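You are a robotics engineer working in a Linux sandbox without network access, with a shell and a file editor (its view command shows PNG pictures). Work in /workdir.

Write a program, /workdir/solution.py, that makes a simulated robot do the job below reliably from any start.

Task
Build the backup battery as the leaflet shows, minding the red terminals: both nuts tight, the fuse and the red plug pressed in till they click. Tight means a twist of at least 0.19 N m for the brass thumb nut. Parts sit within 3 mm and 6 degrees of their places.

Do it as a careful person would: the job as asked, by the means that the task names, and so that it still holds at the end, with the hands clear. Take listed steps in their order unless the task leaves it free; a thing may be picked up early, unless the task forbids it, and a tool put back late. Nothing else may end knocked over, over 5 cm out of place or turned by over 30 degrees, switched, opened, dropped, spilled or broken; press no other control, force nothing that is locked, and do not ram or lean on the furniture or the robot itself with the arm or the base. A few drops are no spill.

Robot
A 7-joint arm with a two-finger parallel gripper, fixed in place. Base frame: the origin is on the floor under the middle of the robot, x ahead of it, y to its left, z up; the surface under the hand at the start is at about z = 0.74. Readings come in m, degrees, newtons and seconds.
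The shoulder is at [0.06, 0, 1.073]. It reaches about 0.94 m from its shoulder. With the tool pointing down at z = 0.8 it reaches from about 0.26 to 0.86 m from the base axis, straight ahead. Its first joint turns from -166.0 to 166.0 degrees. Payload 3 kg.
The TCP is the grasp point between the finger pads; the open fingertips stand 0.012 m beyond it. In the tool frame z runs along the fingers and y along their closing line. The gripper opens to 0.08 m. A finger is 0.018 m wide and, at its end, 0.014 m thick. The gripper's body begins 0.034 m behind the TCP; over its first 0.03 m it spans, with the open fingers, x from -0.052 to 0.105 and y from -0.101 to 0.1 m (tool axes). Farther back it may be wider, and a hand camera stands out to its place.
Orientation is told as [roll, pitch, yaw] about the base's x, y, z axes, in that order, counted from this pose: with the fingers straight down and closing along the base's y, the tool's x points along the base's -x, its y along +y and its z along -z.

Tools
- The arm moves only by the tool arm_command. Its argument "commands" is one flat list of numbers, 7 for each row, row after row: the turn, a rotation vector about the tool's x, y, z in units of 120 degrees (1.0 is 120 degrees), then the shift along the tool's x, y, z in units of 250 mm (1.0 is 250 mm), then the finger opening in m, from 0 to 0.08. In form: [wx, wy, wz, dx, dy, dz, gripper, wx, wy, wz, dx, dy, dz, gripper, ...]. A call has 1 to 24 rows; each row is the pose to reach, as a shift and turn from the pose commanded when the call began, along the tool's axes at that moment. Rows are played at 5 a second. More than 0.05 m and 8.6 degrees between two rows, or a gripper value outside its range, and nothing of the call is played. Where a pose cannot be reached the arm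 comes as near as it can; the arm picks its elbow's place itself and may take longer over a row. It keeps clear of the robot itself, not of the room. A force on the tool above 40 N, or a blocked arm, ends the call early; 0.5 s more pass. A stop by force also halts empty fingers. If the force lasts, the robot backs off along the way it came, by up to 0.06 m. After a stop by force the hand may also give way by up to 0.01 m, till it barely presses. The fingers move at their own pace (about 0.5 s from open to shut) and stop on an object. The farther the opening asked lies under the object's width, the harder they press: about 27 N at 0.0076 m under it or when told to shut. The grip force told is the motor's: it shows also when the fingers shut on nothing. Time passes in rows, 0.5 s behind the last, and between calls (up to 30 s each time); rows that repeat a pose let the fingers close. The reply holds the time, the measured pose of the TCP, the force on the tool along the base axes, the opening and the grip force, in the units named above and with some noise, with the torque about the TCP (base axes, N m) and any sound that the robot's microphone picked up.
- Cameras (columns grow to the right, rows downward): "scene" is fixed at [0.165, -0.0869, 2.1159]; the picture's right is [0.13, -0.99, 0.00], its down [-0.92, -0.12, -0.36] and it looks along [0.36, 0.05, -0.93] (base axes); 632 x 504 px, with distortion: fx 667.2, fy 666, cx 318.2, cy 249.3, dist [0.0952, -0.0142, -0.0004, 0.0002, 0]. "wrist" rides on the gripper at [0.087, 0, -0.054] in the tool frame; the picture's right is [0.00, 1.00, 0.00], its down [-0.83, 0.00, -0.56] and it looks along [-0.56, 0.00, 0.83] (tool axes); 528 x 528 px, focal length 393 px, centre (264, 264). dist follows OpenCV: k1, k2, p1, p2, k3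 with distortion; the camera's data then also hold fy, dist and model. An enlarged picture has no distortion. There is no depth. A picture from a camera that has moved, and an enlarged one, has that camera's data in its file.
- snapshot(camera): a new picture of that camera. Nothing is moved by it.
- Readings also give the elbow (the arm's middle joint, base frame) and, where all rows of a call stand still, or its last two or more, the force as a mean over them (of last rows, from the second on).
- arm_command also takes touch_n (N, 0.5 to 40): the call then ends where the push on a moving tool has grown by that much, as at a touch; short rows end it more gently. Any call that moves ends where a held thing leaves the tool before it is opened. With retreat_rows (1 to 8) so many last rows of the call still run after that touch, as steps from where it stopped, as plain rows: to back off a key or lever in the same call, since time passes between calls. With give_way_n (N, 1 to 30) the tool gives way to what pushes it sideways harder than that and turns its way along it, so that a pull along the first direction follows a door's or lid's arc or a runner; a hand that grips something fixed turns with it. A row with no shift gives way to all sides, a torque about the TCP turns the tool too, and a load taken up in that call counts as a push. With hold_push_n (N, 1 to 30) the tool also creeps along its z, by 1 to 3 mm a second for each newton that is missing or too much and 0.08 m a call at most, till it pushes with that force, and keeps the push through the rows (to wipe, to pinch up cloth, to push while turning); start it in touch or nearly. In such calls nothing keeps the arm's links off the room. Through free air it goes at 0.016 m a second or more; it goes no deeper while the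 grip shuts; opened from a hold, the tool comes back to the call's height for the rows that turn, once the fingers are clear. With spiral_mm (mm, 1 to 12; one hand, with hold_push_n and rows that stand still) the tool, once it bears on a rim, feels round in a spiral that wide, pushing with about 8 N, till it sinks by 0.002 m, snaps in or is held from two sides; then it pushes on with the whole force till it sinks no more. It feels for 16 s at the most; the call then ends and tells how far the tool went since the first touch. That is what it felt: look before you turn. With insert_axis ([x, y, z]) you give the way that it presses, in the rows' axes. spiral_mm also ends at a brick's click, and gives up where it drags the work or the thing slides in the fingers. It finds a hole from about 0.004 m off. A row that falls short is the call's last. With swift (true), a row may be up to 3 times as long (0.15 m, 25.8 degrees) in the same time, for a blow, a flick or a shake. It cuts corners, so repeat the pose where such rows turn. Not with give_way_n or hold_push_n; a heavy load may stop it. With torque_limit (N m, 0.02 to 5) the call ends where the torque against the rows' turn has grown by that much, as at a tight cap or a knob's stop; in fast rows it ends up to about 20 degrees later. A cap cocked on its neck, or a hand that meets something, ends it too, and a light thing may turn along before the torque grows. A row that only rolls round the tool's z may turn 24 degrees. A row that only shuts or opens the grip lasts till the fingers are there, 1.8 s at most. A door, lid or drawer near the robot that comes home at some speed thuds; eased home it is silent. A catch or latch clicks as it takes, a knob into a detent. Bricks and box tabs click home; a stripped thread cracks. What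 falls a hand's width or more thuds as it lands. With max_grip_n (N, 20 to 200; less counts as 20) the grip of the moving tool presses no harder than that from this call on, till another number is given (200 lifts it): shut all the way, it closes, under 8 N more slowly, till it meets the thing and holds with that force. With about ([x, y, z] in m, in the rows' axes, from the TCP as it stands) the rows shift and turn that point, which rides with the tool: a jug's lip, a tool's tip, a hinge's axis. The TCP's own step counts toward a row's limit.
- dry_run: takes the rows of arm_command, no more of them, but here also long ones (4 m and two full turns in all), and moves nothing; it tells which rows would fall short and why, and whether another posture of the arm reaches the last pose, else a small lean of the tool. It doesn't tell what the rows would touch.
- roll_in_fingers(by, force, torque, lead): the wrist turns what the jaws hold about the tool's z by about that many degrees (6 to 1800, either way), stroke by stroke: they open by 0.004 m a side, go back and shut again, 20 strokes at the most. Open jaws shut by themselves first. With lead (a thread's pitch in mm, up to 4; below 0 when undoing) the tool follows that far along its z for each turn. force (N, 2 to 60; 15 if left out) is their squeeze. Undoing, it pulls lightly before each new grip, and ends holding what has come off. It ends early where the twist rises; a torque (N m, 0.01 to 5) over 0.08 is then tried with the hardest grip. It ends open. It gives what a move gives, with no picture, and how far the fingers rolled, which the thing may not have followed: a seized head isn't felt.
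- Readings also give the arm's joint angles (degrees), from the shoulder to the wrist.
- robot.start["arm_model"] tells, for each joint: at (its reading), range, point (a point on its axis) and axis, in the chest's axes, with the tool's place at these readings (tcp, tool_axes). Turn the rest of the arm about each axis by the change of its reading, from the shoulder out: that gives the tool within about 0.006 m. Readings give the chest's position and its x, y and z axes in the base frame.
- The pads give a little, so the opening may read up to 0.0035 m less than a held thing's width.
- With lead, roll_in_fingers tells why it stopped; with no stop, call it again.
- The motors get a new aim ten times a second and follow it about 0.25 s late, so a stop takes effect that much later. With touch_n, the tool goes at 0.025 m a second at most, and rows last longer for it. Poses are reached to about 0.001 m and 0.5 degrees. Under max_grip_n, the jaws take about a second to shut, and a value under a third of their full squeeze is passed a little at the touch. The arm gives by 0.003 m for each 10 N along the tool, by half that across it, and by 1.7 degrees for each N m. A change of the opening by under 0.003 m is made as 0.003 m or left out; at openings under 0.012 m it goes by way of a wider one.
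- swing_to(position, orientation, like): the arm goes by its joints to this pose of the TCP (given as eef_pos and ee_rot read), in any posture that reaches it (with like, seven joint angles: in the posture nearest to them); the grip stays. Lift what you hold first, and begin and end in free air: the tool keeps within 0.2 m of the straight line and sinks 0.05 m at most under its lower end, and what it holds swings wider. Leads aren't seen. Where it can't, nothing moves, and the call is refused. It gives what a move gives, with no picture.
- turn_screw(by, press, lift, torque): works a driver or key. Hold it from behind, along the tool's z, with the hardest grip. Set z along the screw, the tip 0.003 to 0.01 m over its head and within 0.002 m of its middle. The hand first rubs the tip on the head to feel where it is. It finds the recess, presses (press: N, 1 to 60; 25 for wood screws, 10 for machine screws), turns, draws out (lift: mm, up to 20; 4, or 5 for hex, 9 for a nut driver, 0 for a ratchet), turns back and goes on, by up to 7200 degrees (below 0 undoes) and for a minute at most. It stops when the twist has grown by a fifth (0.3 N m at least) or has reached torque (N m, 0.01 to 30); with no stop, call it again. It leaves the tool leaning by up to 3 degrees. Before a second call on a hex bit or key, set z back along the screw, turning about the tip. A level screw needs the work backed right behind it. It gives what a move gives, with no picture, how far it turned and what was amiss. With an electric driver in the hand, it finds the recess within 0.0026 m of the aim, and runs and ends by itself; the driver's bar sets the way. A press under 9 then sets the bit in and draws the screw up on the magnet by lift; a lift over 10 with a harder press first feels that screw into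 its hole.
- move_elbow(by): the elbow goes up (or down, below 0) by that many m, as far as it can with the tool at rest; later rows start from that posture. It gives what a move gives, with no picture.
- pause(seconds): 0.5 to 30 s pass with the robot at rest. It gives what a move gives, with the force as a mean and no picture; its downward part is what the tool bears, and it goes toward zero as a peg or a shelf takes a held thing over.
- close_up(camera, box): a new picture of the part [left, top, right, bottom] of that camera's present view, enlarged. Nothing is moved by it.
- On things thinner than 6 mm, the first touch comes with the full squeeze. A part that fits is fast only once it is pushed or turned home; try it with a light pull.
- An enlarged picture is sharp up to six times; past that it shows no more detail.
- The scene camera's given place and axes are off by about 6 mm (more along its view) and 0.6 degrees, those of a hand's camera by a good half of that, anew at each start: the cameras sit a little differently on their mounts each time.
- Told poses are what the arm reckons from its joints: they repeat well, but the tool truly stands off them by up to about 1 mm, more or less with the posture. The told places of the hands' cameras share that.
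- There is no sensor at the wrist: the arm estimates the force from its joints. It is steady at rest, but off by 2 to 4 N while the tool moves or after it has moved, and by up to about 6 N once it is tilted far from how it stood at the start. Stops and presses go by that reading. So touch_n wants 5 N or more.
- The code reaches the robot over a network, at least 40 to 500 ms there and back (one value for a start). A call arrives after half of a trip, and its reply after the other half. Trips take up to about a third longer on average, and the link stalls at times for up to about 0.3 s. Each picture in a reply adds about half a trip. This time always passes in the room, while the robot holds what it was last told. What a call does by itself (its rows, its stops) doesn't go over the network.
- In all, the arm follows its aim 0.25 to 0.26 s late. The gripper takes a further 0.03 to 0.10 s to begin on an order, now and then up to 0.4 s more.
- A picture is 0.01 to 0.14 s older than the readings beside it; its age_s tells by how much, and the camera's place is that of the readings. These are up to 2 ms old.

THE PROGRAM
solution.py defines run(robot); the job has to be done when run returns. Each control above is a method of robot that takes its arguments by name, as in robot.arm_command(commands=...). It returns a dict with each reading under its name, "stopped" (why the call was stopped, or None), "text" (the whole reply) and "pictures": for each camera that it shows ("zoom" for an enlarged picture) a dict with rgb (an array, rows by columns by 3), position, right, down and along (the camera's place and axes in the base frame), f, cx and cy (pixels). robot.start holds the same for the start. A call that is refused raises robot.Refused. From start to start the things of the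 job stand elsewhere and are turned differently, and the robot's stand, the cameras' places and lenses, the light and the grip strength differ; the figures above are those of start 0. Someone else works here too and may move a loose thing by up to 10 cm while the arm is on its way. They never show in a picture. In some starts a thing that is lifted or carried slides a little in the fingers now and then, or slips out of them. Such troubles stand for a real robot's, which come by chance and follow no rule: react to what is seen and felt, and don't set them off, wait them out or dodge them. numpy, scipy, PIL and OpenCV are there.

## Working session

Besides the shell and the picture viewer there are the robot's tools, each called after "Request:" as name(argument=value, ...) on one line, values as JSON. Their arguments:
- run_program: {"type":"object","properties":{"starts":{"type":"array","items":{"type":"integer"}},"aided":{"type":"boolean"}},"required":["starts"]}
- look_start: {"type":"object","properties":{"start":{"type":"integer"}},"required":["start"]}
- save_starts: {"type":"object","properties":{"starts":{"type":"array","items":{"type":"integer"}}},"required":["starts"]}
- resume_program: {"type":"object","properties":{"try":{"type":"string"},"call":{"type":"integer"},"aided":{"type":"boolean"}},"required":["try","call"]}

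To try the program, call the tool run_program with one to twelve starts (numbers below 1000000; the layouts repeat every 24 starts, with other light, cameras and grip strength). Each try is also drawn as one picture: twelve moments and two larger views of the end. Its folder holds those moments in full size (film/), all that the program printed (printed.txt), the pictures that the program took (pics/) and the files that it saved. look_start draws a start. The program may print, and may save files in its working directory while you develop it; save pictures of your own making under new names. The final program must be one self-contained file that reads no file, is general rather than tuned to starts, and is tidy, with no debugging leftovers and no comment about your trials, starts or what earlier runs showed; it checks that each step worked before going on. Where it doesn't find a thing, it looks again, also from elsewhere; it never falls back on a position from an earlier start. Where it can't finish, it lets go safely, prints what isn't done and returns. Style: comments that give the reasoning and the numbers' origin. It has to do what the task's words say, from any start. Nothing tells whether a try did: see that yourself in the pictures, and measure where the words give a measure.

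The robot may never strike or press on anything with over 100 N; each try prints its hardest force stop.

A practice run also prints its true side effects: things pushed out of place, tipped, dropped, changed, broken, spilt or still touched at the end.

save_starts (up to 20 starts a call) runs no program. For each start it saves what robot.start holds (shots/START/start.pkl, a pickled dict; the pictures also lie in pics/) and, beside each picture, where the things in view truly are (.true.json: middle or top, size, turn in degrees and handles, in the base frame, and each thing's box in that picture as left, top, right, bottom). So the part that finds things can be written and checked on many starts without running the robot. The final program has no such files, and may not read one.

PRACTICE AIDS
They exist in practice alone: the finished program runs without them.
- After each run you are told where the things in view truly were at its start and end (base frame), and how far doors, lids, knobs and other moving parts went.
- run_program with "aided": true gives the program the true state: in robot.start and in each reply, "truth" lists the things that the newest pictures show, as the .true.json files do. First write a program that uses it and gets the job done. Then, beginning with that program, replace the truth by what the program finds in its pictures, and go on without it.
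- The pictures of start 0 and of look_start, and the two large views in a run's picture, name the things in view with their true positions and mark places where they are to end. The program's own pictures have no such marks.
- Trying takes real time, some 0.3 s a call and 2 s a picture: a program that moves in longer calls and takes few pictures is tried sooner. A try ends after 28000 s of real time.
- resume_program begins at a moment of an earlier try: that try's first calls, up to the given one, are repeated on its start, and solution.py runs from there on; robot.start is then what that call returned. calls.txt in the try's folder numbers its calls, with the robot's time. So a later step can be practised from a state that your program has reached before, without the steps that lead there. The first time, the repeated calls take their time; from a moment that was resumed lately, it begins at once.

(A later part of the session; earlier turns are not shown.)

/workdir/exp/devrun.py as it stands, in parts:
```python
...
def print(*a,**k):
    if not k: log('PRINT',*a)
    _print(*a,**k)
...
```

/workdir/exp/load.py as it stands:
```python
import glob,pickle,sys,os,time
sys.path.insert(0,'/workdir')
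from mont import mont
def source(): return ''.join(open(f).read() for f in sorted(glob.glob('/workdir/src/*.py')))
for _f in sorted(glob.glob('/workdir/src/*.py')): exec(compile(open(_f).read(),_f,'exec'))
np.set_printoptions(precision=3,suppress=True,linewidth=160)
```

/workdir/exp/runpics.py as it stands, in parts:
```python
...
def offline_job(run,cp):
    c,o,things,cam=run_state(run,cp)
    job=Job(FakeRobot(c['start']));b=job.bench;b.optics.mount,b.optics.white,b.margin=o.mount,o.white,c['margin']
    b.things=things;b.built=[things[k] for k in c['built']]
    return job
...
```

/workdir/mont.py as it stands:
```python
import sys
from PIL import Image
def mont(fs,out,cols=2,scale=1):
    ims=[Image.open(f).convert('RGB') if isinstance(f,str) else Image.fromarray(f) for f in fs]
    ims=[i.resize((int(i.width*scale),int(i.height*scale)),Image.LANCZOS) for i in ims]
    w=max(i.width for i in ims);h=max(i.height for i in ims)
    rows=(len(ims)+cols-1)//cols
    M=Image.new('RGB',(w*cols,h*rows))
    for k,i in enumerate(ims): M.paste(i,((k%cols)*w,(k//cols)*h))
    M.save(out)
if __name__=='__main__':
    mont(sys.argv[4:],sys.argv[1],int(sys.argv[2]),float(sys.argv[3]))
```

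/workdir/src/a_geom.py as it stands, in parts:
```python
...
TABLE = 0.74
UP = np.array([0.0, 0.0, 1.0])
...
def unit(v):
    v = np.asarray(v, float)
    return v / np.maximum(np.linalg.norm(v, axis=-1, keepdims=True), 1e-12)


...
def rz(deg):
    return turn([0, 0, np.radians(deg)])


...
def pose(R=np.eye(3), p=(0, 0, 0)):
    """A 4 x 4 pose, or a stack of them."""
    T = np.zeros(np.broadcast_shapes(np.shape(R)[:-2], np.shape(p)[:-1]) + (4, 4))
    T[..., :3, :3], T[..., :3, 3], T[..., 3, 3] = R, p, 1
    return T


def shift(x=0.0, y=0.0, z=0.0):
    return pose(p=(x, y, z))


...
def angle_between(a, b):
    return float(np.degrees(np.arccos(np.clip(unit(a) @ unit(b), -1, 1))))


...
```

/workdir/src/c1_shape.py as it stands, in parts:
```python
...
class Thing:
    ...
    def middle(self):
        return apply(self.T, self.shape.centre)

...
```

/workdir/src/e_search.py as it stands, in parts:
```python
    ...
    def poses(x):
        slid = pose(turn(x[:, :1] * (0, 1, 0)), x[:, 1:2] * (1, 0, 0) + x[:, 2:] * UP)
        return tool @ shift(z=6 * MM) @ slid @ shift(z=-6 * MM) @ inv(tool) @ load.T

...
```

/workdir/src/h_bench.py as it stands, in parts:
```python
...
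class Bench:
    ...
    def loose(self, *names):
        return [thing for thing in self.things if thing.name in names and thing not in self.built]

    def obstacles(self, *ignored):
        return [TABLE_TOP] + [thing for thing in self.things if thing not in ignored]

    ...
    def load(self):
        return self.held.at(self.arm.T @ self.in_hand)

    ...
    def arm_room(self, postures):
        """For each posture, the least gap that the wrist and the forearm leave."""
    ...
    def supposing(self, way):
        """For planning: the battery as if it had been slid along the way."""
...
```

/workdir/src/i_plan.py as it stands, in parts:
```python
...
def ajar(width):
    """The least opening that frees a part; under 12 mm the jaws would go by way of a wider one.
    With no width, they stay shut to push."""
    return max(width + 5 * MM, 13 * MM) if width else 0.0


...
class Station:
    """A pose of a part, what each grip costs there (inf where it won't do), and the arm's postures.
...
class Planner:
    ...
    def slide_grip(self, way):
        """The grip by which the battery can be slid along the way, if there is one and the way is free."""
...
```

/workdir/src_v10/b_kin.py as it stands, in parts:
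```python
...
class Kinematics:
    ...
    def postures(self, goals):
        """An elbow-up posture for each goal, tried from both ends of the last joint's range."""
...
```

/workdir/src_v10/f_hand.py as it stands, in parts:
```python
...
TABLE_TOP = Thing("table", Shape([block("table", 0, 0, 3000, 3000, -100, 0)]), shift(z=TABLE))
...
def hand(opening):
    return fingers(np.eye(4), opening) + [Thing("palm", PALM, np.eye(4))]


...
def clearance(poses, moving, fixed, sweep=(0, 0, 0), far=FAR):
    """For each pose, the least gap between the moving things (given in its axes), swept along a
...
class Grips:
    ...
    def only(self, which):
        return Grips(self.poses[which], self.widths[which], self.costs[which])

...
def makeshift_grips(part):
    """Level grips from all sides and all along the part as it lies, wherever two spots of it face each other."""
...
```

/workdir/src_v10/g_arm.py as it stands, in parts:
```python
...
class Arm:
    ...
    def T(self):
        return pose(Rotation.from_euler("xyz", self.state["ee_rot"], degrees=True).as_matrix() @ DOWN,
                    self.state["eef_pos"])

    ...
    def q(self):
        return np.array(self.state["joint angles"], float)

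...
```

Request:
run_program(starts=[36,123,106,18,19,20])

```text
start 36: the program ran to its end; ended at 1500 s after 1065 calls; force stops 0; side effects: none; picture: runs/038_start36/film.png
truly, at the start (base frame, m): battery frame middle [0.536, 0.589, 0.821], turned 39.0 degrees; blue battery cell middle [0.482, 0.399, 0.79], turned -64.0 degrees; blue battery cell middle [0.345, 0.544, 0.79], turned 70.0 degrees; blue battery cell middle [0.288, 0.8, 0.79], turned -87.0 degrees; blue battery cell middle [0.182, 0.703, 0.79], turned -31.0 degrees; green cell divider middle [0.259, 0.675, 0.796], turned -33.0 degrees; orange cell link middle [0.805, 0.313, 0.753], turned 84.0 degrees; green cell divider middle [0.295, 0.652, 0.796], turned -33.0 degrees; orange cell link middle [0.33, 0.432, 0.753], turned -32.0 degrees; green cell divider middle [0.326, 0.631, 0.796], turned -33.0 degrees; orange cell link middle [0.729, 0.233, 0.753], turned 98.0 degrees; black battery lid middle [0.741, 0.559, 0.764], turned -63.0 degrees; brass thumb nut middle [0.527, 0.152, 0.748], turned 105.0 degrees; brass thumb nut middle [0.456, 0.29, 0.748], turned 53.0 degrees; yellow fuse middle [0.565, 0.484, 0.744], turned 43.0 degrees; red isolator plug middle [0.643, 0.217, 0.749], turned -97.0 degrees
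truly, at the end (base frame, m): battery frame middle [0.517, 0.567, 0.821], turned 40.0 degrees; black battery lid middle [0.518, 0.567, 0.878], turned 40.0 degrees; brass thumb nut middle [0.569, 0.611, 0.893], turned -74.0 degrees; brass thumb nut middle [0.464, 0.523, 0.893], turned -120.0 degrees; yellow fuse middle [0.49, 0.544, 0.903], turned -139.0 degrees; red isolator plug middle [0.545, 0.59, 0.906], turned -140.0 degrees; backup battery leaflet middle [0.608, 0.892, 0.873], turned -56.0 degrees; link board middle [0.594, 0.368, 0.747], turned -45.0 degrees; divider rack middle [0.294, 0.652, 0.755], turned -32.0 degrees; lid rest middle [0.735, 0.417, 0.756], turned -45.0 degrees; fuse block middle [0.696, 0.315, 0.748], turned -45.0 degrees
cell 3: a fuse lies 0.000 m from where it was
cell 4: a fuse lies 0.000 m from where it was
the right divider: a fuse lies 0.000 m from where it was
the lid: the lid lies otherwise than it seemed
The battery is built.

start 123: the program ran to its end; ended at 2664 s after 1859 calls; force stops 0; side effects: none; picture: runs/038_start123/film.png
truly, at the start (base frame, m): battery frame middle [0.548, 0.4, 0.821], turned -40.0 degrees; blue battery cell middle [0.689, 0.493, 0.79], turned -111.0 degrees; blue battery cell middle [0.266, 0.459, 0.79], turned 124.0 degrees; blue battery cell middle [0.409, 0.352, 0.79], turned 14.0 degrees; blue battery cell middle [0.359, 0.431, 0.79], turned 44.0 degrees; green cell divider middle [0.381, 0.598, 0.796], turned -40.0 degrees; orange cell link middle [0.485, 0.321, 0.753], turned 22.0 degrees; green cell divider middle [0.414, 0.571, 0.796], turned -40.0 degrees; orange cell link middle [0.614, 0.564, 0.753], turned -25.0 degrees; green cell divider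 middle [0.443, 0.547, 0.796], turned -40.0 degrees; orange cell link middle [0.513, 0.176, 0.753], turned 110.0 degrees; black battery lid middle [0.807, 0.28, 0.78], turned 125.0 degrees; brass thumb nut middle [0.703, 0.131, 0.748], turned 165.0 degrees; brass thumb nut middle [0.736, 0.543, 0.748], turned 146.0 degrees; yellow fuse middle [0.632, 0.448, 0.744], turned 63.0 degrees; red isolator plug middle [0.441, 0.181, 0.749], turned 129.0 degrees
truly, at the end (base frame, m): battery frame middle [0.508, 0.404, 0.821], turned -45.0 degrees; blue battery cell middle [0.54, 0.372, 0.799], turned 135.0 degrees; blue battery cell middle [0.497, 0.416, 0.799], turned 135.0 degrees; blue battery cell middle [0.519, 0.394, 0.799], turned -45.0 degrees; blue battery cell middle [0.475, 0.437, 0.799], turned -45.0 degrees; black battery lid middle [0.508, 0.403, 0.878], turned -45.0 degrees; brass thumb nut middle [0.459, 0.453, 0.893], turned -112.0 degrees; brass thumb nut middle [0.556, 0.356, 0.893], turned -26.0 degrees; yellow fuse middle [0.483, 0.429, 0.903], turned -45.0 degrees; red isolator plug middle [0.533, 0.377, 0.906], turned 134.0 degrees; link board middle [0.629, 0.262, 0.747], turned -45.0 degrees; divider rack middle [0.413, 0.572, 0.755], turned -40.0 degrees; lid rest middle [0.77, 0.312, 0.756], turned -45.0 degrees; fuse block middle [0.731, 0.209, 0.748], turned -45.0 degrees
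the right nut: the nut isn't where it was
the fuse: it won't go in
the plug: the plug has shifted in the fingers
The battery is built.

start 106: the program ran to its end; ended at 1397 s after 1063 calls; force stops 0; side effects: none; picture: runs/038_start106/film.png
truly, at the start (base frame, m): battery frame middle [0.552, 0.481, 0.821], turned -45.0 degrees; blue battery cell middle [0.517, 0.728, 0.79], turned -77.0 degrees; blue battery cell middle [0.352, 0.789, 0.79], turned 174.0 degrees; blue battery cell middle [0.44, 0.347, 0.79], turned -138.0 degrees; blue battery cell middle [0.252, 0.551, 0.79], turned 146.0 degrees; green cell divider middle [0.33, 0.659, 0.796], turned -35.0 degrees; orange cell link middle [0.448, 0.448, 0.753], turned 167.0 degrees; green cell divider middle [0.365, 0.635, 0.796], turned -35.0 degrees; orange cell link middle [0.67, 0.596, 0.753], turned 174.0 degrees; green cell divider middle [0.395, 0.613, 0.796], turned -35.0 degrees; orange cell link middle [0.672, 0.169, 0.753], turned -145.0 degrees; black battery lid middle [0.779, 0.469, 0.778], turned -69.0 degrees; brass thumb nut middle [0.812, 0.191, 0.748], turned 123.0 degrees; brass thumb nut middle [0.577, 0.247, 0.748], turned 123.0 degrees; yellow fuse middle [0.489, 0.274, 0.744], turned -5.0 degrees; red isolator plug middle [0.515, 0.349, 0.749], turned -109.0 degrees
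truly, at the end (base frame, m): battery frame middle [0.538, 0.456, 0.821], turned -43.0 degrees; blue battery cell middle [0.572, 0.424, 0.799], turned 137.0 degrees; blue battery cell middle [0.504, 0.486, 0.799], turned -43.0 degrees; black battery lid middle [0.539, 0.456, 0.878], turned -42.0 degrees; brass thumb nut middle [0.488, 0.502, 0.893], turned 93.0 degrees; brass thumb nut middle [0.589, 0.409, 0.893], turned -27.0 degrees; yellow fuse middle [0.513, 0.48, 0.904], turned 138.0 degrees; red isolator plug middle [0.566, 0.432, 0.906], turned -43.0 degrees; link board middle [0.629, 0.332, 0.747], turned -45.0 degrees; lid rest middle [0.783, 0.388, 0.756], turned -45.0 degrees; fuse block middle [0.732, 0.279, 0.748], turned -45.0 degrees; divider rack middle [0.364, 0.635, 0.755], turned -35.0 degrees
the left front link: the link seems to have been moved
the left front link: the link isn't where it was
The battery is built.

start 18: the program ran to its end; ended at 1772 s after 1103 calls; force stops 0; side effects: none; picture: runs/038_start18/film.png
truly, at the start (base frame, m): battery frame middle [0.368, 0.42, 0.821], turned -39.0 degrees; blue battery cell middle [0.295, 0.838, 0.79], turned 157.0 degrees; blue battery cell middle [0.195, 0.436, 0.79], turned -85.0 degrees; blue battery cell middle [0.477, 0.562, 0.79], turned 78.0 degrees; blue battery cell middle [0.429, 0.77, 0.79], turned 156.0 degrees; green cell divider middle [0.305, 0.698, 0.796], turned -57.0 degrees; orange cell link middle [0.489, 0.632, 0.753], turned 118.0 degrees; green cell divider middle [0.328, 0.662, 0.796], turned -57.0 degrees; orange cell link middle [0.538, 0.326, 0.747], turned 31.0 degrees; green cell divider middle [0.349, 0.631, 0.796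], turned -57.0 degrees; orange cell link middle [0.607, 0.173, 0.753], turned 98.0 degrees; black battery lid middle [0.72, 0.573, 0.781], turned 117.0 degrees; brass thumb nut middle [0.465, 0.251, 0.748], turned -150.0 degrees; brass thumb nut middle [0.716, 0.302, 0.748], turned 69.0 degrees; yellow fuse middle [0.806, 0.338, 0.744], turned 98.0 degrees; red isolator plug middle [0.574, 0.547, 0.749], turned 71.0 degrees
truly, at the end (base frame, m): battery frame middle [0.365, 0.416, 0.821], turned -39.0 degrees; blue battery cell middle [0.329, 0.445, 0.799], turned -39.0 degrees; black battery lid middle [0.365, 0.416, 0.878], turned -39.0 degrees; brass thumb nut middle [0.418, 0.373, 0.893], turned 84.0 degrees; brass thumb nut middle [0.311, 0.46, 0.893], turned -113.0 degrees; yellow fuse middle [0.337, 0.44, 0.904], turned -40.0 degrees; red isolator plug middle [0.393, 0.394, 0.906], turned -40.0 degrees; link board middle [0.593, 0.402, 0.747], turned -71.0 degrees; divider rack middle [0.327, 0.664, 0.755], turned -57.0 degrees; fuse block middle [0.661, 0.279, 0.748], turned -45.0 degrees; lid rest middle [0.715, 0.491, 0.756], turned -65.0 degrees
the rear link: the link slipped out of the fingers
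the left nut: the nut seems to have been moved
the left nut: the nut isn't where it was
the fuse: the fuse lies otherwise than it seemed
The battery is built.

start 19: the program ran to its end; ended at 1156 s after 868 calls; force stops 0; side effects: none; picture: runs/038_start19/film.png
truly, at the start (base frame, m): battery frame middle [0.673, 0.005, 0.821], turned -97.0 degrees; blue battery cell middle [0.56, 0.115, 0.79], turned 76.0 degrees; blue battery cell middle [0.459, 0.294, 0.79], turned -83.0 degrees; blue battery cell middle [0.801, 0.075, 0.79], turned -152.0 degrees; blue battery cell middle [0.757, 0.346, 0.79], turned 99.0 degrees; green cell divider middle [0.707, 0.28, 0.796], turned -115.0 degrees; orange cell link middle [0.46, 0.041, 0.753], turned 179.0 degrees; green cell divider middle [0.689, 0.242, 0.796], turned -115.0 degrees; orange cell link middle [0.346, -0.238, 0.753], turned -83.0 degrees; green cell divider middle [0.673, 0.208, 0.796], turned -115.0 degrees; orange cell link middle [0.462, -0.276, 0.753], turned -137.0 degrees; black battery lid middle [0.749, -0.309, 0.781], turned 91.0 degrees; brass thumb nut middle [0.371, -0.227, 0.748], turned 69.0 degrees; brass thumb nut middle [0.498, -0.017, 0.748], turned -171.0 degrees; yellow fuse middle [0.641, -0.392, 0.744], turned -56.0 degrees; red isolator plug middle [0.781, -0.093, 0.749], turned 124.0 degrees
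truly, at the end (base frame, m): battery frame middle [0.677, 0.005, 0.821], turned -99.0 degrees; blue battery cell middle [0.67, -0.04, 0.799], turned 81.0 degrees; black battery lid middle [0.678, 0.004, 0.878], turned -99.0 degrees; brass thumb nut middle [0.666, -0.063, 0.893], turned -6.0 degrees; brass thumb nut middle [0.688, 0.073, 0.893], turned 165.0 degrees; yellow fuse middle [0.684, 0.04, 0.903], turned 81.0 degrees; red isolator plug middle [0.672, -0.032, 0.906], turned -99.0 degrees; link board middle [0.58, -0.16, 0.747], turned -90.0 degrees; lid rest middle [0.703, -0.234, 0.756], turned -85.0 degrees; fuse block middle [0.615, -0.27, 0.748], turned -90.0 degrees; divider rack middle [0.689, 0.243, 0.755], turned -115.0 degrees; backup battery leaflet middle [0.987, 0.131, 0.873], turned -83.0 degrees
The battery is built.

start 20: the program ran to its end; ended at 1325 s after 924 calls; force stops 0; side effects: none; picture: runs/038_start20/film.png
truly, at the start (base frame, m): battery frame middle [0.453, 0.066, 0.821], turned 49.0 degrees; blue battery cell middle [0.66, 0.042, 0.79], turned 88.0 degrees; blue battery cell middle [0.542, 0.34, 0.79], turned -67.0 degrees; blue battery cell middle [0.79, 0.094, 0.79], turned -170.0 degrees; blue battery cell middle [0.749, 0.268, 0.79], turned -149.0 degrees; green cell divider middle [0.618, 0.277, 0.796], turned -86.0 degrees; orange cell link middle [0.633, 0.12, 0.753], turned 25.0 degrees; green cell divider middle [0.621, 0.235, 0.796], turned -86.0 degrees; orange cell link middle [0.625, -0.029, 0.753], turned -8.0 degrees; green cell divider middle [0.623, 0.197, 0.796], turned -86.0 degrees; orange cell link middle [0.485, -0.22, 0.753], turned -115.0 degrees; black battery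 lid middle [0.931, -0.134, 0.764], turned 152.0 degrees; brass thumb nut middle [0.706, -0.093, 0.748], turned -67.0 degrees; brass thumb nut middle [0.733, -0.317, 0.748], turned 69.0 degrees; yellow fuse middle [0.745, -0.019, 0.744], turned 58.0 degrees; red isolator plug middle [0.622, -0.362, 0.749], turned 79.0 degrees
truly, at the end (base frame, m): battery frame middle [0.449, 0.07, 0.821], turned 50.0 degrees; black battery lid middle [0.45, 0.07, 0.878], turned 50.0 degrees; brass thumb nut middle [0.494, 0.122, 0.893], turned -108.0 degrees; brass thumb nut middle [0.405, 0.018, 0.893], turned -24.0 degrees; yellow fuse middle [0.428, 0.043, 0.903], turned 50.0 degrees; red isolator plug middle [0.474, 0.098, 0.906], turned 50.0 degrees; divider rack middle [0.62, 0.236, 0.755], turned -86.0 degrees; link board middle [0.58, -0.16, 0.747], turned -90.0 degrees
The battery is built.
```

```bash
cd /workdir; grep -n "checkpoint\|PRINT\|SHOVE\|shoved\|SLIDE\|slid \| plan " runs/038_start123/log.txt | cut -c1-200
```

```text
23:[  45   53.0] checkpoint 0 real 119
24:[  45   53.0] plan cell 1 at [0.36 0.43 0.79] w 56.0 tcp [ 1.79  0.   81.52] lean 18>18 seat cost 0.2 1.0s
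34:[  78  126.4] checkpoint 1 real 170
35:[  78  126.4] plan cell 3 at [0.41 0.35 0.79] w 56.0 tcp [-0.61  0.   81.77] lean 6>6 seat cost 0.2 0.7s
45:[ 111  171.6] checkpoint 2 real 211
46:[ 111  171.6] plan cell 2 at [0.27 0.46 0.79] w 56.0 tcp [-1.21  0.   81.67] lean 12>12 seat cost 0.2 0.5s
56:[ 147  220.4] checkpoint 3 real 257
57:[ 147  220.4] plan cell 4 at [0.69 0.49 0.79] w 56.0 tcp [ 1.79  0.   81.52] lean 18>18 seat cost 0.2 0.2s
68:[ 185  275.6] checkpoint 4 real 305
69:[ 185  275.6] plan the left divider at [0.38 0.6  0.8 ] w 16.0 tcp [ 0.29  0.   92.78] lean 6>6 seat cost 0.0 2.0s
80:[ 219  324.0] checkpoint 5 real 352
81:[ 219  324.0] plan the middle divider at [0.41 0.57 0.8 ] w 16.0 tcp [ 0.29  0.   92.78] lean 6>6 seat cost 0.0 1.4s
91:[ 254  368.1] checkpoint 6 real 397
92:[ 254  368.1] plan the right divider at [0.44 0.55 0.8 ] w 16.0 tcp [ 0.29  0.   92.78] lean 6>6 seat cost 0.0 0.7s
102:[ 287  412.4] checkpoint 7 real 440
103:[ 287  412.4] plan the rear link at [0.61 0.56 0.75] w 14.0 tcp [-0.   -1.83 26.61] lean 12>12 seat cost 1.0 1.1s
114:[ 326  459.1] checkpoint 8 real 477
115:[ 326  459.1] plan the left front link at [0.51 0.18 0.75] w 14.0 tcp [ 0.    1.83 26.61] lean 12>12 seat cost 1.0 1.0s
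126:[ 363  504.5] checkpoint 9 real 517
127:[ 363  504.5] plan the right front link at [0.48 0.32 0.75] w 14.0 tcp [-0.58  0.   18.74] lean 12>12 table [0.27 0.45 0.74] tilt 0>0 cost 0.0 6.0s
131:[ 389  541.6] plan the right front link at [0.27 0.45 0.75] w 14.0 tcp [-0.   -1.83 26.61] lean 12>12 seat cost 1.0 0.5s
144:[ 432  595.0] SLIDE [-28.27 -20.64   0.  ] tcp [-71.41   0.   107.29] lean 35
149:[ 456  630.6]   slid [-22.71 -15.07   0.  ]
150:[ 456  630.6] checkpoint 10 real 634
151:[ 456  630.6] plan the lid at [0.81 0.28 0.78] w 12.0 tcp [ 0.    0.29 33.78] lean 4>6 seat cost 0.0 0.3s
161:[ 485  675.6] checkpoint 11 real 671
162:[ 485  675.6] plan the left nut at [0.7  0.13 0.75] w 25.0 tcp [ 0.65 -0.65 18.75] lean 1>6 seat cost 0.6 0.9s
195:[ 636  903.0] checkpoint 12 real 963
196:[ 636  903.0] plan the right nut at [0.74 0.54 0.75] w 25.0 tcp [ 0.    3.58 18.04] lean 24>24 seat cost 0.6 0.3s
199:[ 652  925.1] PRINT the right nut: the nut isn't where it was
200:[ 652  925.1] plan the right nut NONE 0.7s
203:[ 702  989.5] plan the right nut NONE 0.7s
204:[ 702  989.5] SHOVE nut [0.74 0.54 0.75] [-25.   0.   0.] lean 26
209:[ 730 1038.2]   shoved [ 0.18  8.74 -0.  ]
210:[ 730 1038.2] plan the right nut NONE 0.7s
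213:[ 781 1103.4] plan the right nut NONE 0.7s
214:[ 781 1103.4] SHOVE nut [0.74 0.55 0.75] [-23.49  -8.55   0.  ] lean 28
221:[ 809 1150.1]   shoved [ 5.7  -3.82 -0.23]
222:[ 809 1150.1] plan the right nut NONE 0.4s
225:[ 859 1209.9] plan the right nut NONE 0.7s
226:[ 859 1209.9] SHOVE nut [0.74 0.55 0.75] [-19.15  16.07   0.  ] lean 30
231:[ 887 1263.2]   shoved [-16.58  16.54  -0.  ]
232:[ 887 1263.2] plan the right nut NONE 0.6s
235:[ 937 1327.9] plan the right nut NONE 0.6s
236:[ 937 1327.9] SHOVE nut [0.73 0.56 0.75] [  4.34 -24.62   0.  ] lean 27
241:[ 965 1377.8]   shoved [-0.    1.68  0.  ]
242:[ 965 1377.8] plan the right nut NONE 0.6s
245:[1016 1444.3] plan the right nut NONE 0.6s
246:[1016 1444.3] SHOVE nut [0.73 0.57 0.75] [-23.49  -8.55   0.  ] lean 26
251:[1044 1490.1]   shoved [-9.5   8.65  4.08]
252:[1044 1490.1] plan the right nut NONE 0.4s
255:[1094 1551.2] plan the right nut NONE 0.4s
256:[1094 1551.2] SHOVE nut [0.72 0.57 0.75] [ 12.5  -21.65   0.  ] lean 29
261:[1122 1605.3]   shoved [ 0.51  0.09 -0.  ]
262:[1122 1605.3] plan the right nut NONE 0.4s
265:[1172 1667.1] plan the right nut NONE 0.4s
266:[1172 1667.1] SHOVE nut [0.72 0.57 0.75] [ 20.   -34.64   0.  ] lean 26
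270:[1200 1715.0]   shoved [ 4.63 -3.31 -0.99]
271:[1200 1715.0] plan the right nut NONE 0.4s
274:[1250 1780.0] plan the right nut NONE 0.4s
275:[1250 1780.0] SHOVE nut [0.72 0.57 0.75] [-19.15 -16.07   0.  ] lean 28
280:[1278 1827.0]   shoved [-4.55 -4.69 -0.  ]
281:[1278 1827.0] plan the right nut NONE 0.4s
284:[1329 1892.2] plan the right nut NONE 0.4s
285:[1329 1892.2] plan the right nut at [0.72 0.57 0.75] w 18.000000000000004 tcp [-1.4  5.   8.5] lean 30>30 table [0.24 0.45 0.75] tilt 90>90 cost 8.0 18.6s
286:[1329 1892.2] SLIDE [-28.23 -20.68   0.  ] tcp [72.22  0.   61.4 ] lean 60
291:[1354 1960.5]   slid [-45.51 -33.32   0.  ]
292:[1354 1960.5] plan the right nut at [0.72 0.57 0.75] w 18.000000000000004 tcp [-1.4  5.   8.5] lean 30>30 table [0.24 0.45 0.75] tilt 90>90 cost 8.0 18.7s
296:[1380 2018.9] plan the right nut at [0.25 0.46 0.75] w 25.0 tcp [ 0.    7.62 14.4 ] lean 30>60 seat cost 0.6 0.3s
331:[1525 2247.2] SLIDE [45.51 33.32 -0.  ] tcp [-72.22   0.    86.4 ] lean 60
335:[1541 2269.8]   slid [-44.78 -29.01   0.  ]
336:[1541 2269.8] SLIDE [31.35 20.31 -0.  ] tcp [-72.09   0.    86.61] lean 55
342:[1565 2302.5]   slid [-47.85  -1.     0.  ]
343:[1565 2302.5] SLIDE [47.85  1.   -0.  ] tcp [-72.09   0.    86.61] lean 55
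349:[1590 2343.1]   slid [-36.11   9.51   0.  ]
350:[1590 2343.1] checkpoint 13 real 2295
351:[1590 2343.1] plan the fuse at [0.63 0.45 0.74] w 29.0 tcp [12.28  0.   21.71] lean 6>6 table [0.73 0.22 0.76] tilt 90>90 cost 1.3 4.7s
355:[1616 2394.7] plan the fuse at [0.73 0.21 0.76] w 29.0 tcp [10.64  0.   24.56] lean 66>24 seat cost 1.4 0.1s
378:[1713 2482.4] PRINT the fuse: it won't go in
385:[1726 2501.5] plan the fuse at [0.71 0.23 0.76] w 29.0 tcp [ 0.   0.  27.8] lean 0>0 seat cost 0.5 0.4s
400:[1774 2552.3] checkpoint 14 real 2597
401:[1774 2552.3] plan the plug at [0.44 0.18 0.75] w 30.0 tcp [12.24  0.   27.58] lean 30>78 seat cost 1.4 0.1s
406:[1796 2586.1] PRINT the plug: the plug has shifted in the fingers
413:[1811 2612.8] plan the plug at [0.75 0.19 0.76] w 30.0 tcp [ 0.29  0.   29.78] lean 6>6 seat cost 0.0 0.3s
429:[1858 2663.4] PRINT The battery is built.
```

View /workdir/runs/038_start123/film.png

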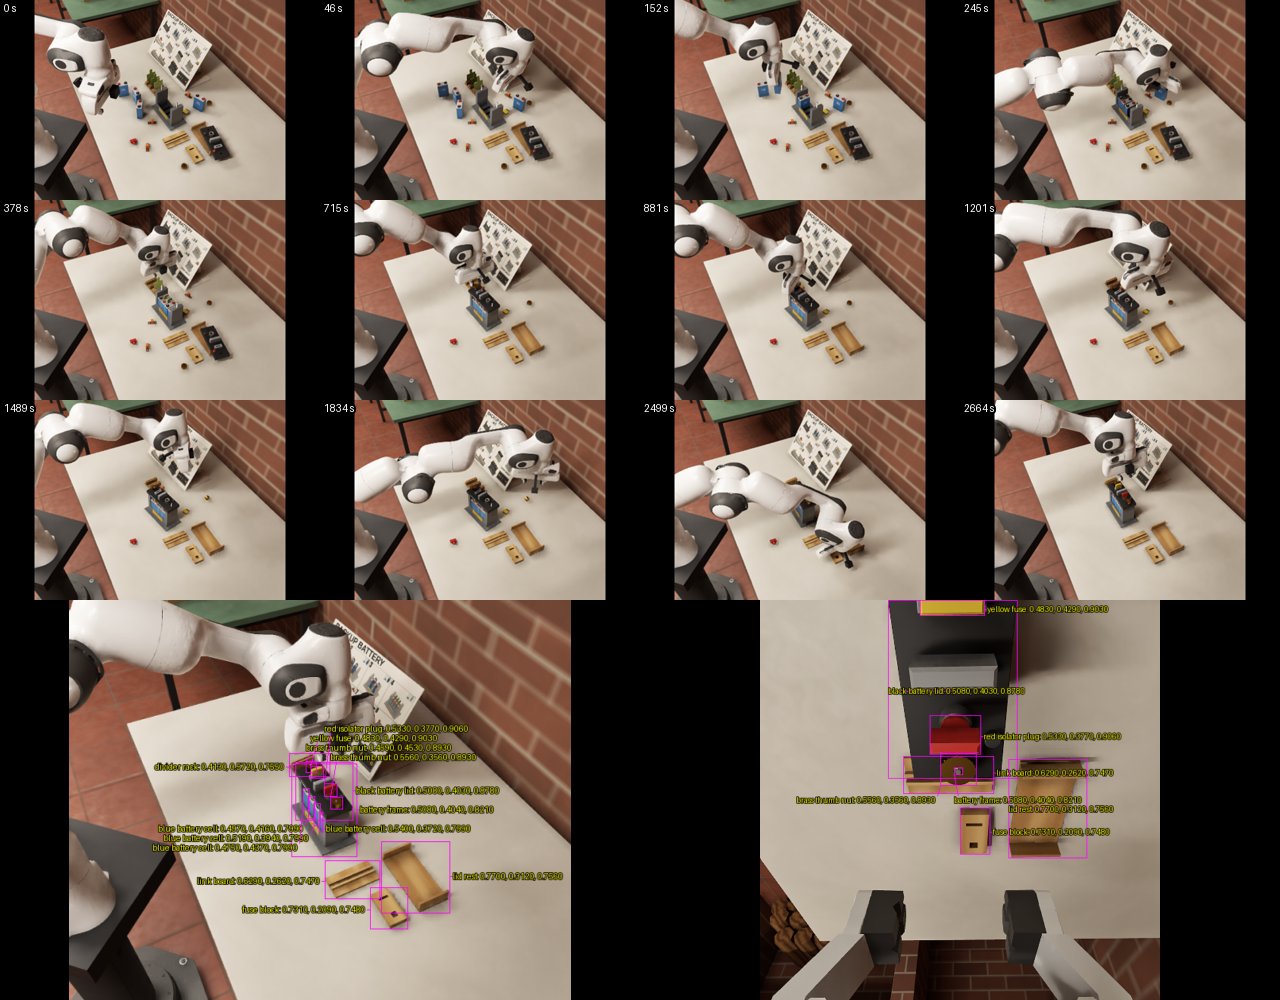

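```bash
cd /workdir; sed -n '140,150p;196,232p;283,297p;326,350p' runs/038_start123/log.txt | cut -c1-230; grep -n "SLIDE\|slid \|SHOVE\|shoved" runs/038_start{36,106,18,19,20}/log.txt
```

```text
[ 423  582.0]   sits [ 0.02 -0.68  0.27]mm [-0.18 -0.07 -0.4 ]deg
[ 423  582.0] VERIFY the right front link True 0.67 0.94
[ 423  582.0]   recover nut [0.73 0.54 0.75] shows (np.float64(0.9383454682201627), np.float64(2.2682735336104924))
[ 432  595.0]   found [0.74 0.54 0.75] [0.6  0.68] lift -0.0 tilt 0
[ 432  595.0] SLIDE [-28.27 -20.64   0.  ] tcp [-71.41   0.   107.29] lean 35
[ 436  603.7]   battery 0.35 [ 0.08 -0.54  1.41]mm [ 0.07 -0.01  0.03]deg
[ 447  619.2]   battery 0.25 [-0.13  2.26 -0.14]mm [-0.03  0.    1.72]deg
[ 447  619.2]   recover frame [0.52 0.38 0.82] shows (np.float64(0.0), np.float64(0.0))
[ 456  630.6]   found [0.52 0.38 0.82] [0.65 0.44] lift -0.0 tilt 0
[ 456  630.6]   slid [-22.71 -15.07   0.  ]
[ 456  630.6] checkpoint 10 real 634
[ 636  903.0] plan the right nut at [0.74 0.54 0.75] w 25.0 tcp [ 0.    3.58 18.04] lean 24>24 seat cost 0.6 0.3s
[ 642  911.2]   recover nut [0.74 0.54 0.75] shows (np.float64(0.0921407175674881), np.float64(2.173097761679358))
[ 652  925.1]   found [0.74 0.54 0.75] [0.64 0.67] lift -0.0 tilt 0
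[ 652  925.1] PRINT the right nut: the nut isn't where it was
[ 652  925.1] plan the right nut NONE 0.7s
[ 652  925.1] RECONSIDER [array([0.74, 0.54, 0.75])] [array([0.49, 0.8 , 0.86])]
[ 702  989.5]   now [('leaflet', array([0.48, 0.8 , 0.86])), ('nut', array([0.74, 0.54, 0.75]))] 21
[ 702  989.5] plan the right nut NONE 0.7s
[ 702  989.5] SHOVE nut [0.74 0.54 0.75] [-25.   0.   0.] lean 26
[ 707 1008.4]   inspect [0.69 0.7 ] [ 0.22  0.19 -0.  ]mm [ 0. -0.  0.]deg lift -0.0 tilt 0
[ 713 1015.9]    ! arm_command stopped in row 1: the force on the tool changed by as much as was asked; the commanded pose now lies on the ro F [-0.1, -2.5, 0.7] g 0.0 None []
[ 720 1026.1]   recover nut [0.71 0.54 0.75] shows (np.float64(0.0), np.float64(0.0))
[ 730 1038.2]   found [0.74 0.55 0.75] [0.6 0.7] lift -0.0 tilt 0
[ 730 1038.2]   shoved [ 0.18  8.74 -0.  ]
[ 730 1038.2] plan the right nut NONE 0.7s
[ 730 1038.2] RECONSIDER [array([0.74, 0.55, 0.75])] [array([0.48, 0.8 , 0.86])]
[ 781 1103.4]   now [('leaflet', array([0.48, 0.81, 0.86])), ('nut', array([0.74, 0.55, 0.75]))] 21
[ 781 1103.4] plan the right nut NONE 0.7s
[ 781 1103.4] SHOVE nut [0.74 0.55 0.75] [-23.49  -8.55   0.  ] lean 28
[ 786 1120.2]   inspect [0.7  0.64] [-0.28 -0.3   0.  ]mm [-0. -0. -0.]deg lift -0.0 tilt 0
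[ 792 1127.7]    ! arm_command None F [-0.2, -0.4, 2.0] g 0.0 None ['out of reach, approached as far as the arm can: row 2 (row 2: the arm is stretched; short by 0.006 m and 0.0 degrees)']
[ 794 1129.5]    ! arm_command None F [1.6, -0.8, -1.6] g 0.0 None ['the forearm leant on something, up to 12 N']
[ 795 1131.2]    ! arm_command None F [0.9, -0.2, -1.1] g 0.0 None ['the forearm leant on something, up to 12 N']
[ 799 1138.0]   recover nut [0.71 0.54 0.75] shows (np.float64(0.795007615165903), np.float64(0.4404219339140314))
[ 809 1150.1]   found [0.74 0.55 0.75] [0.63 0.7 ] lift -1.0 tilt 5
[ 809 1150.1]   shoved [ 5.7  -3.82 -0.23]
[ 809 1150.1] plan the right nut NONE 0.4s
[ 809 1150.1] RECONSIDER [array([0.74, 0.55, 0.75])] [array([0.48, 0.81, 0.86])]
[ 859 1209.9]   now [('leaflet', array([0.49, 0.8 , 0.86])), ('nut', array([0.74, 0.55, 0.75]))] 21
[ 859 1209.9] plan the right nut NONE 0.7s
[ 859 1209.9] SHOVE nut [0.74 0.55 0.75] [-19.15  16.07   0.  ] lean 30
[ 864 1231.8]   inspect [0.71 0.7 ] [-0.31  0.14 -0.  ]mm [0. 0. 0.]deg lift -0.0 tilt 0
[ 870 1239.3]    ! arm_command stopped in row 2: the force on the tool changed by as much as was asked; the commanded pose now lies on the ro F [0.2, -2.1, 0.2] g 0.0 None []
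[ 877 1249.8]   recover nut [0.72 0.56 0.75] shows (np.float64(0.0), np.float64(0.0))
[ 887 1263.2]   found [0.73 0.56 0.75] [0.64 0.68] lift -0.0 tilt 0
[ 887 1263.2]   shoved [-16.58  16.54  -0.  ]
[ 887 1263.2] plan the right nut NONE 0.6s
[1329 1892.2]   now [('leaflet', array([0.48, 0.81, 0.86])), ('nut', array([0.72, 0.57, 0.75]))] 21
[1329 1892.2] plan the right nut NONE 0.4s
[1329 1892.2] plan the right nut at [0.72 0.57 0.75] w 18.000000000000004 tcp [-1.4  5.   8.5] lean 30>30 table [0.24 0.45 0.75] tilt 90>90 cost 8.0 18.6s
[1329 1892.2] SLIDE [-28.23 -20.68   0.  ] tcp [72.22  0.   61.4 ] lean 60
[1333 1930.7]   battery 0.45 [0.48 0.79 0.03]mm [-0.01 -0.03  0.5 ]deg
[1344 1945.7]   battery 0.33 [0.35 1.9  0.28]mm [-0.01  0.1  -2.09]deg
[1344 1945.7]   recover frame [0.5  0.36 0.82] shows (np.float64(0.0), np.float64(0.0))
[1354 1960.5]   found [0.5  0.36 0.82] [0.61 0.44] lift -0.0 tilt 0
[1354 1960.5]   slid [-45.51 -33.32   0.  ]
[1354 1960.5] plan the right nut at [0.72 0.57 0.75] w 18.000000000000004 tcp [-1.4  5.   8.5] lean 30>30 table [0.24 0.45 0.75] tilt 90>90 cost 8.0 18.7s
[1359 1986.7]   inspect [0.65 0.59] [ 0.39 -0.7   0.3 ]mm [-0.64 -2.11 -0.  ]deg lift -0.7 tilt 89
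[1369 1999.0]   load 0.61 [ 0.15 -0.27  0.18]mm [-0.02 -0.17  0.33]deg g 0.0168 31.9
[1374 2010.3]   load 0.70 [-0.23 -0.79 -0.43]mm [-0.75  0.46  0.6 ]deg g 0.0168 31.6
[1380 2018.9] plan the right nut at [0.25 0.46 0.75] w 25.0 tcp [ 0.    7.62 14.4 ] lean 30>60 seat cost 0.6 0.3s
[1386 2029.6]   inspect [0.85 0.76] [ 0.67 -0.19  0.12]mm [-0.19  0.22 -0.  ]deg lift -0.0 tilt 90
[1520 2241.8]    ! arm_command stopped in row 2: the torque grew by the amount asked; the commanded pose is now the measured one F [-0.4, -0.7, 1.0] g 0.0238 None []
[1520 2242.7]    tight? True 0.34 [-0.4, -0.7, 1.0]
[1525 2247.2]   battery 0.50 [-0.08  0.57 -0.66]mm [-0.21 -0.1  -0.75]deg
[1525 2247.2]   sits [0.58 0.27 0.66]mm [ 0.07 -0.14  0.  ]deg
[1525 2247.2] VERIFY the right nut True 0.75 0.88
[1525 2247.2] SLIDE [45.51 33.32 -0.  ] tcp [-72.22   0.    86.4 ] lean 60
[1530 2255.8]   battery 0.40 [ 0.44  1.25 -1.1 ]mm [-0.07  0.32 -1.24]deg
[1537 2264.1]    ! arm_command stopped in row 3: the force on the tool changed by as much as was asked; the commanded pose now lies on the ro F [-1.2, 1.5, 3.4] g 0.065 None []
[1541 2269.8]   battery 0.40 [-0.3  -2.19  0.23]mm [ 0.07  0.07 -1.24]deg
[1541 2269.8]   slid [-44.78 -29.01   0.  ]
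[1541 2269.8] SLIDE [31.35 20.31 -0.  ] tcp [-72.09   0.    86.61] lean 55
[1544 2273.1]   battery 0.38 [ 0.22 -0.55 -0.26]mm [-0.03 -0.02 -0.13]deg
[1553 2285.5]    ! arm_command stopped in row 3: the force on the tool changed by as much as was asked; the commanded pose now lies on the ro F [-2.9, -4.6, 2.2] g 0.0798 None []
[1555 2288.7]   battery 0.07 [0.4  0.05 1.55]mm [ 0.04 -0.29 -0.  ]deg
[1555 2288.7]   recover frame [0.53 0.38 0.82] shows (np.float64(0.8668955231934187), np.float64(1.4247062669671884))
[1565 2302.5]   found [0.5  0.39 0.82] [0.62 0.41] lift -0.0 tilt 0
[1565 2302.5]   slid [-47.85  -1.     0.  ]
[1565 2302.5] SLIDE [47.85  1.   -0.  ] tcp [-72.09   0.    86.61] lean 55
[1569 2312.9]   battery 0.40 [-0.28 -0.14 -1.77]mm [-0.04  0.29  0.  ]deg
[1578 2325.6]    ! arm_command stopped in row 2: the force on the tool changed by as much as was asked; the commanded pose now lies on the ro F [-3.5, 0.2, -0.5] g 0.079 None []
[1580 2328.9]   battery 0.05 [0.4  0.05 1.77]mm [ 0.04 -0.29  0.  ]deg
[1580 2328.9]   recover frame [0.54 0.39 0.82] shows (np.float64(0.8613551987770155), np.float64(1.4040784654058471))
[1590 2343.1]   found [0.51 0.4  0.82] [0.62 0.49] lift -0.0 tilt 0
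[1590 2343.1]   slid [-36.11   9.51   0.  ]
[1590 2343.1] checkpoint 13 real 2295
runs/038_start36/log.txt:152:[ 435  619.7] SLIDE [-23.6  -25.85   0.  ] tcp [-71.41   0.   107.29] lean 35
runs/038_start36/log.txt:155:[ 450  648.3]   slid [-18.58 -22.65   0.  ]
runs/038_start106/log.txt:150:[ 501  627.3] SLIDE [-11.37 -33.1    0.  ] tcp [-71.41   0.   107.29] lean 35
runs/038_start106/log.txt:154:[ 516  660.1]   slid [-11.43 -23.17   0.  ]
runs/038_start106/log.txt:159:[ 568  720.5] SHOVE link [0.67 0.6  0.75] [-75.18  27.36   0.  ] lean 22
runs/038_start106/log.txt:164:[ 596  767.0]   shoved [-71.72  27.97  -0.  ]
```

```bash
cd /workdir
cat > tmp/h4.py <<'E'
exec(open('/workdir/exp/load.py').read());exec(open('/workdir/exp/runpics.py').read())
for run in ('038_start123','038_start106'):
  for cp in (0,4,7,9,10,11):
    job=offline_job(run,cp);b=job.bench;P=job.planner;out=''
    for part in b.loose('nut','link','fuse','plug','lid'):
        if run.endswith('123') and part.name=='nut' and part.middle[1]>.5: part.T=shift(*((0.736,0.543)-part.middle[:2]))@part.T
        g=P.grips[part.name]+makeshift_grips(part);c=Station(b,part,part.T,g).costs
        n=np.isfinite(c).sum()
        if n<25: out+=f' | {part.name} {part.middle[:2].round(3)} n={n} best {(c+g.costs).min():.1f}'
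    print(run,cp,b.built[0].middle.round(3),out,flush=True)
E
OMP_NUM_THREADS=1 python3 tmp/h4.py
```

```text
038_start123 0 [0.548 0.4   0.822]  | fuse [0.632 0.448] n=0 best inf | link [0.614 0.563] n=9 best 8.7 | nut [0.736 0.543] n=0 best inf
038_start123 4 [0.547 0.4   0.821]  | fuse [0.632 0.448] n=15 best 2.0 | nut [0.736 0.543] n=0 best inf
038_start123 7 [0.547 0.4   0.82 ]  | fuse [0.632 0.448] n=16 best 2.0 | nut [0.736 0.543] n=0 best inf
038_start123 9 [0.548 0.399 0.82 ]  | fuse [0.632 0.448] n=16 best 2.0 | nut [0.736 0.543] n=0 best inf
038_start123 10 [0.525 0.384 0.821]  | nut [0.736 0.543] n=2 best 2.7
038_start123 11 [0.525 0.384 0.821]  | fuse [0.632 0.448] n=20 best 2.0 | nut [0.736 0.543] n=2 best 2.7
038_start106 0 [0.552 0.48  0.822]  | plug [0.515 0.348] n=17 best 9.6 | link [0.67  0.595] n=0 best inf
038_start106 4 [0.551 0.481 0.821]  | link [0.67  0.595] n=0 best inf
038_start106 7 [0.551 0.48  0.82 ]  | link [0.67  0.595] n=0 best inf
038_start106 9 [0.551 0.48  0.821]  | link [0.67  0.595] n=0 best inf
038_start106 10 [0.54  0.457 0.821]  | lid [0.78  0.468] n=24 best 0.8
038_start106 11 [0.54  0.457 0.821] 
```

```bash
cd /workdir; cat > tmp/h5.py <<'E'
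exec(open('/workdir/exp/load.py').read());exec(open('/workdir/exp/runpics.py').read())
for run,cp,name in (('038_start123',9,'nut'),('038_start106',9,'link')):
    job=offline_job(run,cp);b=job.bench;P=job.planner
    part=max(b.loose(name),key=lambda p:np.hypot(*p.middle[:2]))
    if name=='nut':part.T=shift(*((0.736,0.543)-part.middle[:2]))@part.T
    g=P.grips[part.name]+makeshift_grips(part)
    toward=-unit(b.built[0].middle*(1,1,0))
    print(run,'frame x',b.built[0].T[:2,0],'toward',toward)
    for d in (.025,.035,.05,.07):
        out=''
        for a in range(-150,181,30):
            way=d*rz(a)@toward
            ok=P.slide_grip(way)
            with b.supposing(way): n=np.isfinite(Station(b,part,part.T,g).costs).sum()
            out+=f' {a}:{n}{"" if ok else "x"}'
        print(d,out,flush=True)
    tools=part.T@g.poses;q,r=b.arm.kin.postures(tools)
    k=np.nonzero(r&(tools[:,2,2]<-.15)&(np.abs(tools[:,2,1])<.65))[0]
    hc=np.array([clearance(tools[i],hand(ajar(g.widths[i])),b.obstacles(part)+[part])[0] for i in k]);ar=b.arm_room(q[k])
    for i in np.argsort(-np.minimum(ar-.008,hc+.01))[:10]: print('  lean %.0f hand %.1f arm %.1f q4 %.0f cost %.1f'%(angle_between(tools[k[i],:3,2],-UP),hc[i]*1e3,ar[i]*1e3,q[k[i],3],g.costs[k[i]]),q[k[i]].round())
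E
OMP_NUM_THREADS=1 python3 tmp/h5.py
```

```text
038_start123 frame x [ 0.765 -0.644] toward [-0.808 -0.589 -0.   ]
0.025  -150:0x -120:0x -90:0 -60:0 -30:0 0:0x 30:0x 60:0 90:0x 120:0x 150:0x 180:0x
0.035  -150:0x -120:0x -90:0 -60:0 -30:0x 0:0x 30:1x 60:0x 90:0x 120:0x 150:0x 180:0x
0.05  -150:0x -120:0x -90:0 -60:0 -30:0x 0:0x 30:1x 60:1x 90:0x 120:0x 150:0x 180:0x
0.07  -150:0x -120:0x -90:0x -60:1x -30:1x 0:1x 30:1x 60:1x 90:0x 120:0x 150:0x 180:0x
  lean 30 hand 0.5 arm -7.5 q4 44 cost 8.1 [ 38.  80.   2.  44.   9.  26. -19.]
  lean 32 hand 2.5 arm -10.0 q4 44 cost 0.6 [ 36.  80.   4.  44.  22.  30. -45.]
  lean 32 hand 0.5 arm -10.9 q4 41 cost 0.2 [ 36.  82.   4.  41.  22.  31. -45.]
  lean 30 hand 0.5 arm -11.6 q4 36 cost 8.0 [ 36.  84.   4.  36.  18.  34. -42.]
  lean 32 hand -1.4 arm -11.9 q4 43 cost 0.3 [ 36.  81.   5.  43.  22.  30. -45.]
  lean 32 hand -2.1 arm -12.0 q4 39 cost 0.0 [ 36.  83.   4.  39.  21.  32. -44.]
  lean 32 hand -0.8 arm -12.1 q4 46 cost 0.8 [ 35.  79.   5.  46.  23.  29. -46.]
  lean 26 hand -0.5 arm -12.1 q4 33 cost 0.8 [ 36.  85.   3.  33.  15.  40. -38.]
  lean 26 hand -0.0 arm -12.1 q4 38 cost 1.2 [ 36.  82.   3.  38.  16.  38. -38.]
  lean 32 hand -0.4 arm -12.4 q4 48 cost 1.2 [ 35.  78.   5.  48.  23.  28. -47.]
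038_start106 frame x [ 0.708 -0.707] toward [-0.754 -0.657 -0.   ]
0.025  -150:0 -120:0 -90:0 -60:0 -30:0 0:0 30:0 60:4 90:0 120:0 150:0 180:0
0.035  -150:0 -120:0 -90:0 -60:0 -30:0 0:2 30:3 60:3x 90:0x 120:0x 150:0 180:0
0.05  -150:0 -120:0 -90:0 -60:0 -30:2 0:2x 30:8x 60:3x 90:0x 120:0x 150:0 180:0
0.07  -150:0 -120:0 -90:0 -60:3 -30:8x 0:8x 30:16x 60:41x 90:0x 120:0x 150:0x 180:0
  lean 15 hand -1.0 arm -5.6 q4 39 cost 8.8 [ 44.  80.   0.  39.   3.  46. -11.]
  lean 15 hand -0.8 arm -7.9 q4 39 cost 8.8 [  40.   80.    8.   39.   -7.   46. -188.]
  lean 24 hand 2.5 arm -9.5 q4 37 cost 1.0 [ 41.  81.   3.  37.  19.  45. -53.]
  lean 24 hand 2.5 arm -10.2 q4 36 cost 0.8 [ 41.  81.   3.  36.  18.  45. -53.]
  lean 24 hand 2.5 arm -10.4 q4 34 cost 0.6 [ 41.  83.   3.  34.  18.  46. -53.]
  lean 24 hand 2.5 arm -11.3 q4 33 cost 0.4 [ 41.  83.   3.  33.  18.  47. -53.]
  lean 24 hand 2.0 arm -11.9 q4 30 cost 0.2 [ 41.  85.   4.  30.  16.  48. -52.]
  lean 24 hand 1.3 arm -11.9 q4 37 cost 0.6 [ 41.  81.   3.  37.  19.  45. -54.]
  lean 24 hand 0.2 arm -12.9 q4 40 cost 1.1 [ 41.  80.   3.  40.  19.  44. -54.]
  lean 24 hand -1.6 arm -13.6 q4 40 cost 0.9 [ 41.  80.   3.  40.  19.  44. -54.]
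```

```bash
cd /workdir; cat > tmp/h6.py <<'E'
exec(open('/workdir/exp/load.py').read());exec(open('/workdir/exp/runpics.py').read())
for cp in (0,9,10,11):
    job=offline_job('038_start123',cp);b=job.bench;P=job.planner
    part=max(b.loose('nut'),key=lambda p:np.hypot(*p.middle[:2]))
    base=pose(p=(0.736,0.543,TABLE));part.T=base
    g=P.grips['nut'];g=g.only(np.abs(g.poses[:,1,1])>.999)
    l=np.degrees(np.arccos(-g.poses[:,2,2]));g=g.only((l>10)&(l<45))
    res=[];tot=0
    for yaw in range(0,180,5):
        T=base@pose(rz(yaw));tools=T@g.poses;q,r=b.arm.kin.postures(tools)
        hc=clearance(tools,hand(.03),[TABLE_TOP]);ar=b.arm_room(q)
        n=np.isfinite(Station(b,part,T,g).costs).sum();tot+=n
        for i in np.nonzero(r&(hc>0))[0]: res.append((ar[i]*1e3,yaw,angle_between(tools[i,:3,2],-UP),q[i,3],q[i,6],n))
    res.sort(reverse=True);print(cp,'total',tot,'yaws ok',sorted({r[1] for r in res if r[5]}));print(np.array(res[:6]).round())
E
OMP_NUM_THREADS=1 python3 tmp/h6.py
```

```text
0 total 0 yaws ok []
[[   4.   35.   24.   35. -174.    0.]
 [   4.   35.   24.   35.    6.    0.]
 [   2.   30.   24.   34.   13.    0.]
 [   2.   30.   24.   34. -167.    0.]
 [   1.   35.   24.   30. -175.    0.]
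 [   1.   35.   24.   30.    5.    0.]]
9 total 0 yaws ok []
[[   5.   35.   24.   35. -174.    0.]
 [   5.   35.   24.   35.    6.    0.]
 [   3.   30.   24.   34.   13.    0.]
 [   3.   30.   24.   34. -167.    0.]
 [   3.   35.   24.   30. -175.    0.]
 [   3.   35.   24.   30.    5.    0.]]
10 total 14 yaws ok [25, 30, 35, 40, 45, 50, 55]
[[  18.   35.   24.   35. -174.    2.]
 [  18.   35.   24.   35.    6.    2.]
 [  17.   30.   24.   34.   13.    2.]
 [  17.   30.   24.   34. -167.    2.]
 [  16.   35.   24.   30.    5.    2.]
 [  16.   35.   24.   30. -175.    2.]]
11 total 4 yaws ok [25, 30]
[[  12.   30.   24.   34. -167.    2.]
 [  12.   30.   24.   34.   13.    2.]
 [  12.   25.   24.   30.   20.    2.]
 [  12.   25.   24.   30. -160.    2.]
 [  10.   30.   24.   28.   12.    2.]
 [  10.   30.   24.   27. -168.    2.]]
```

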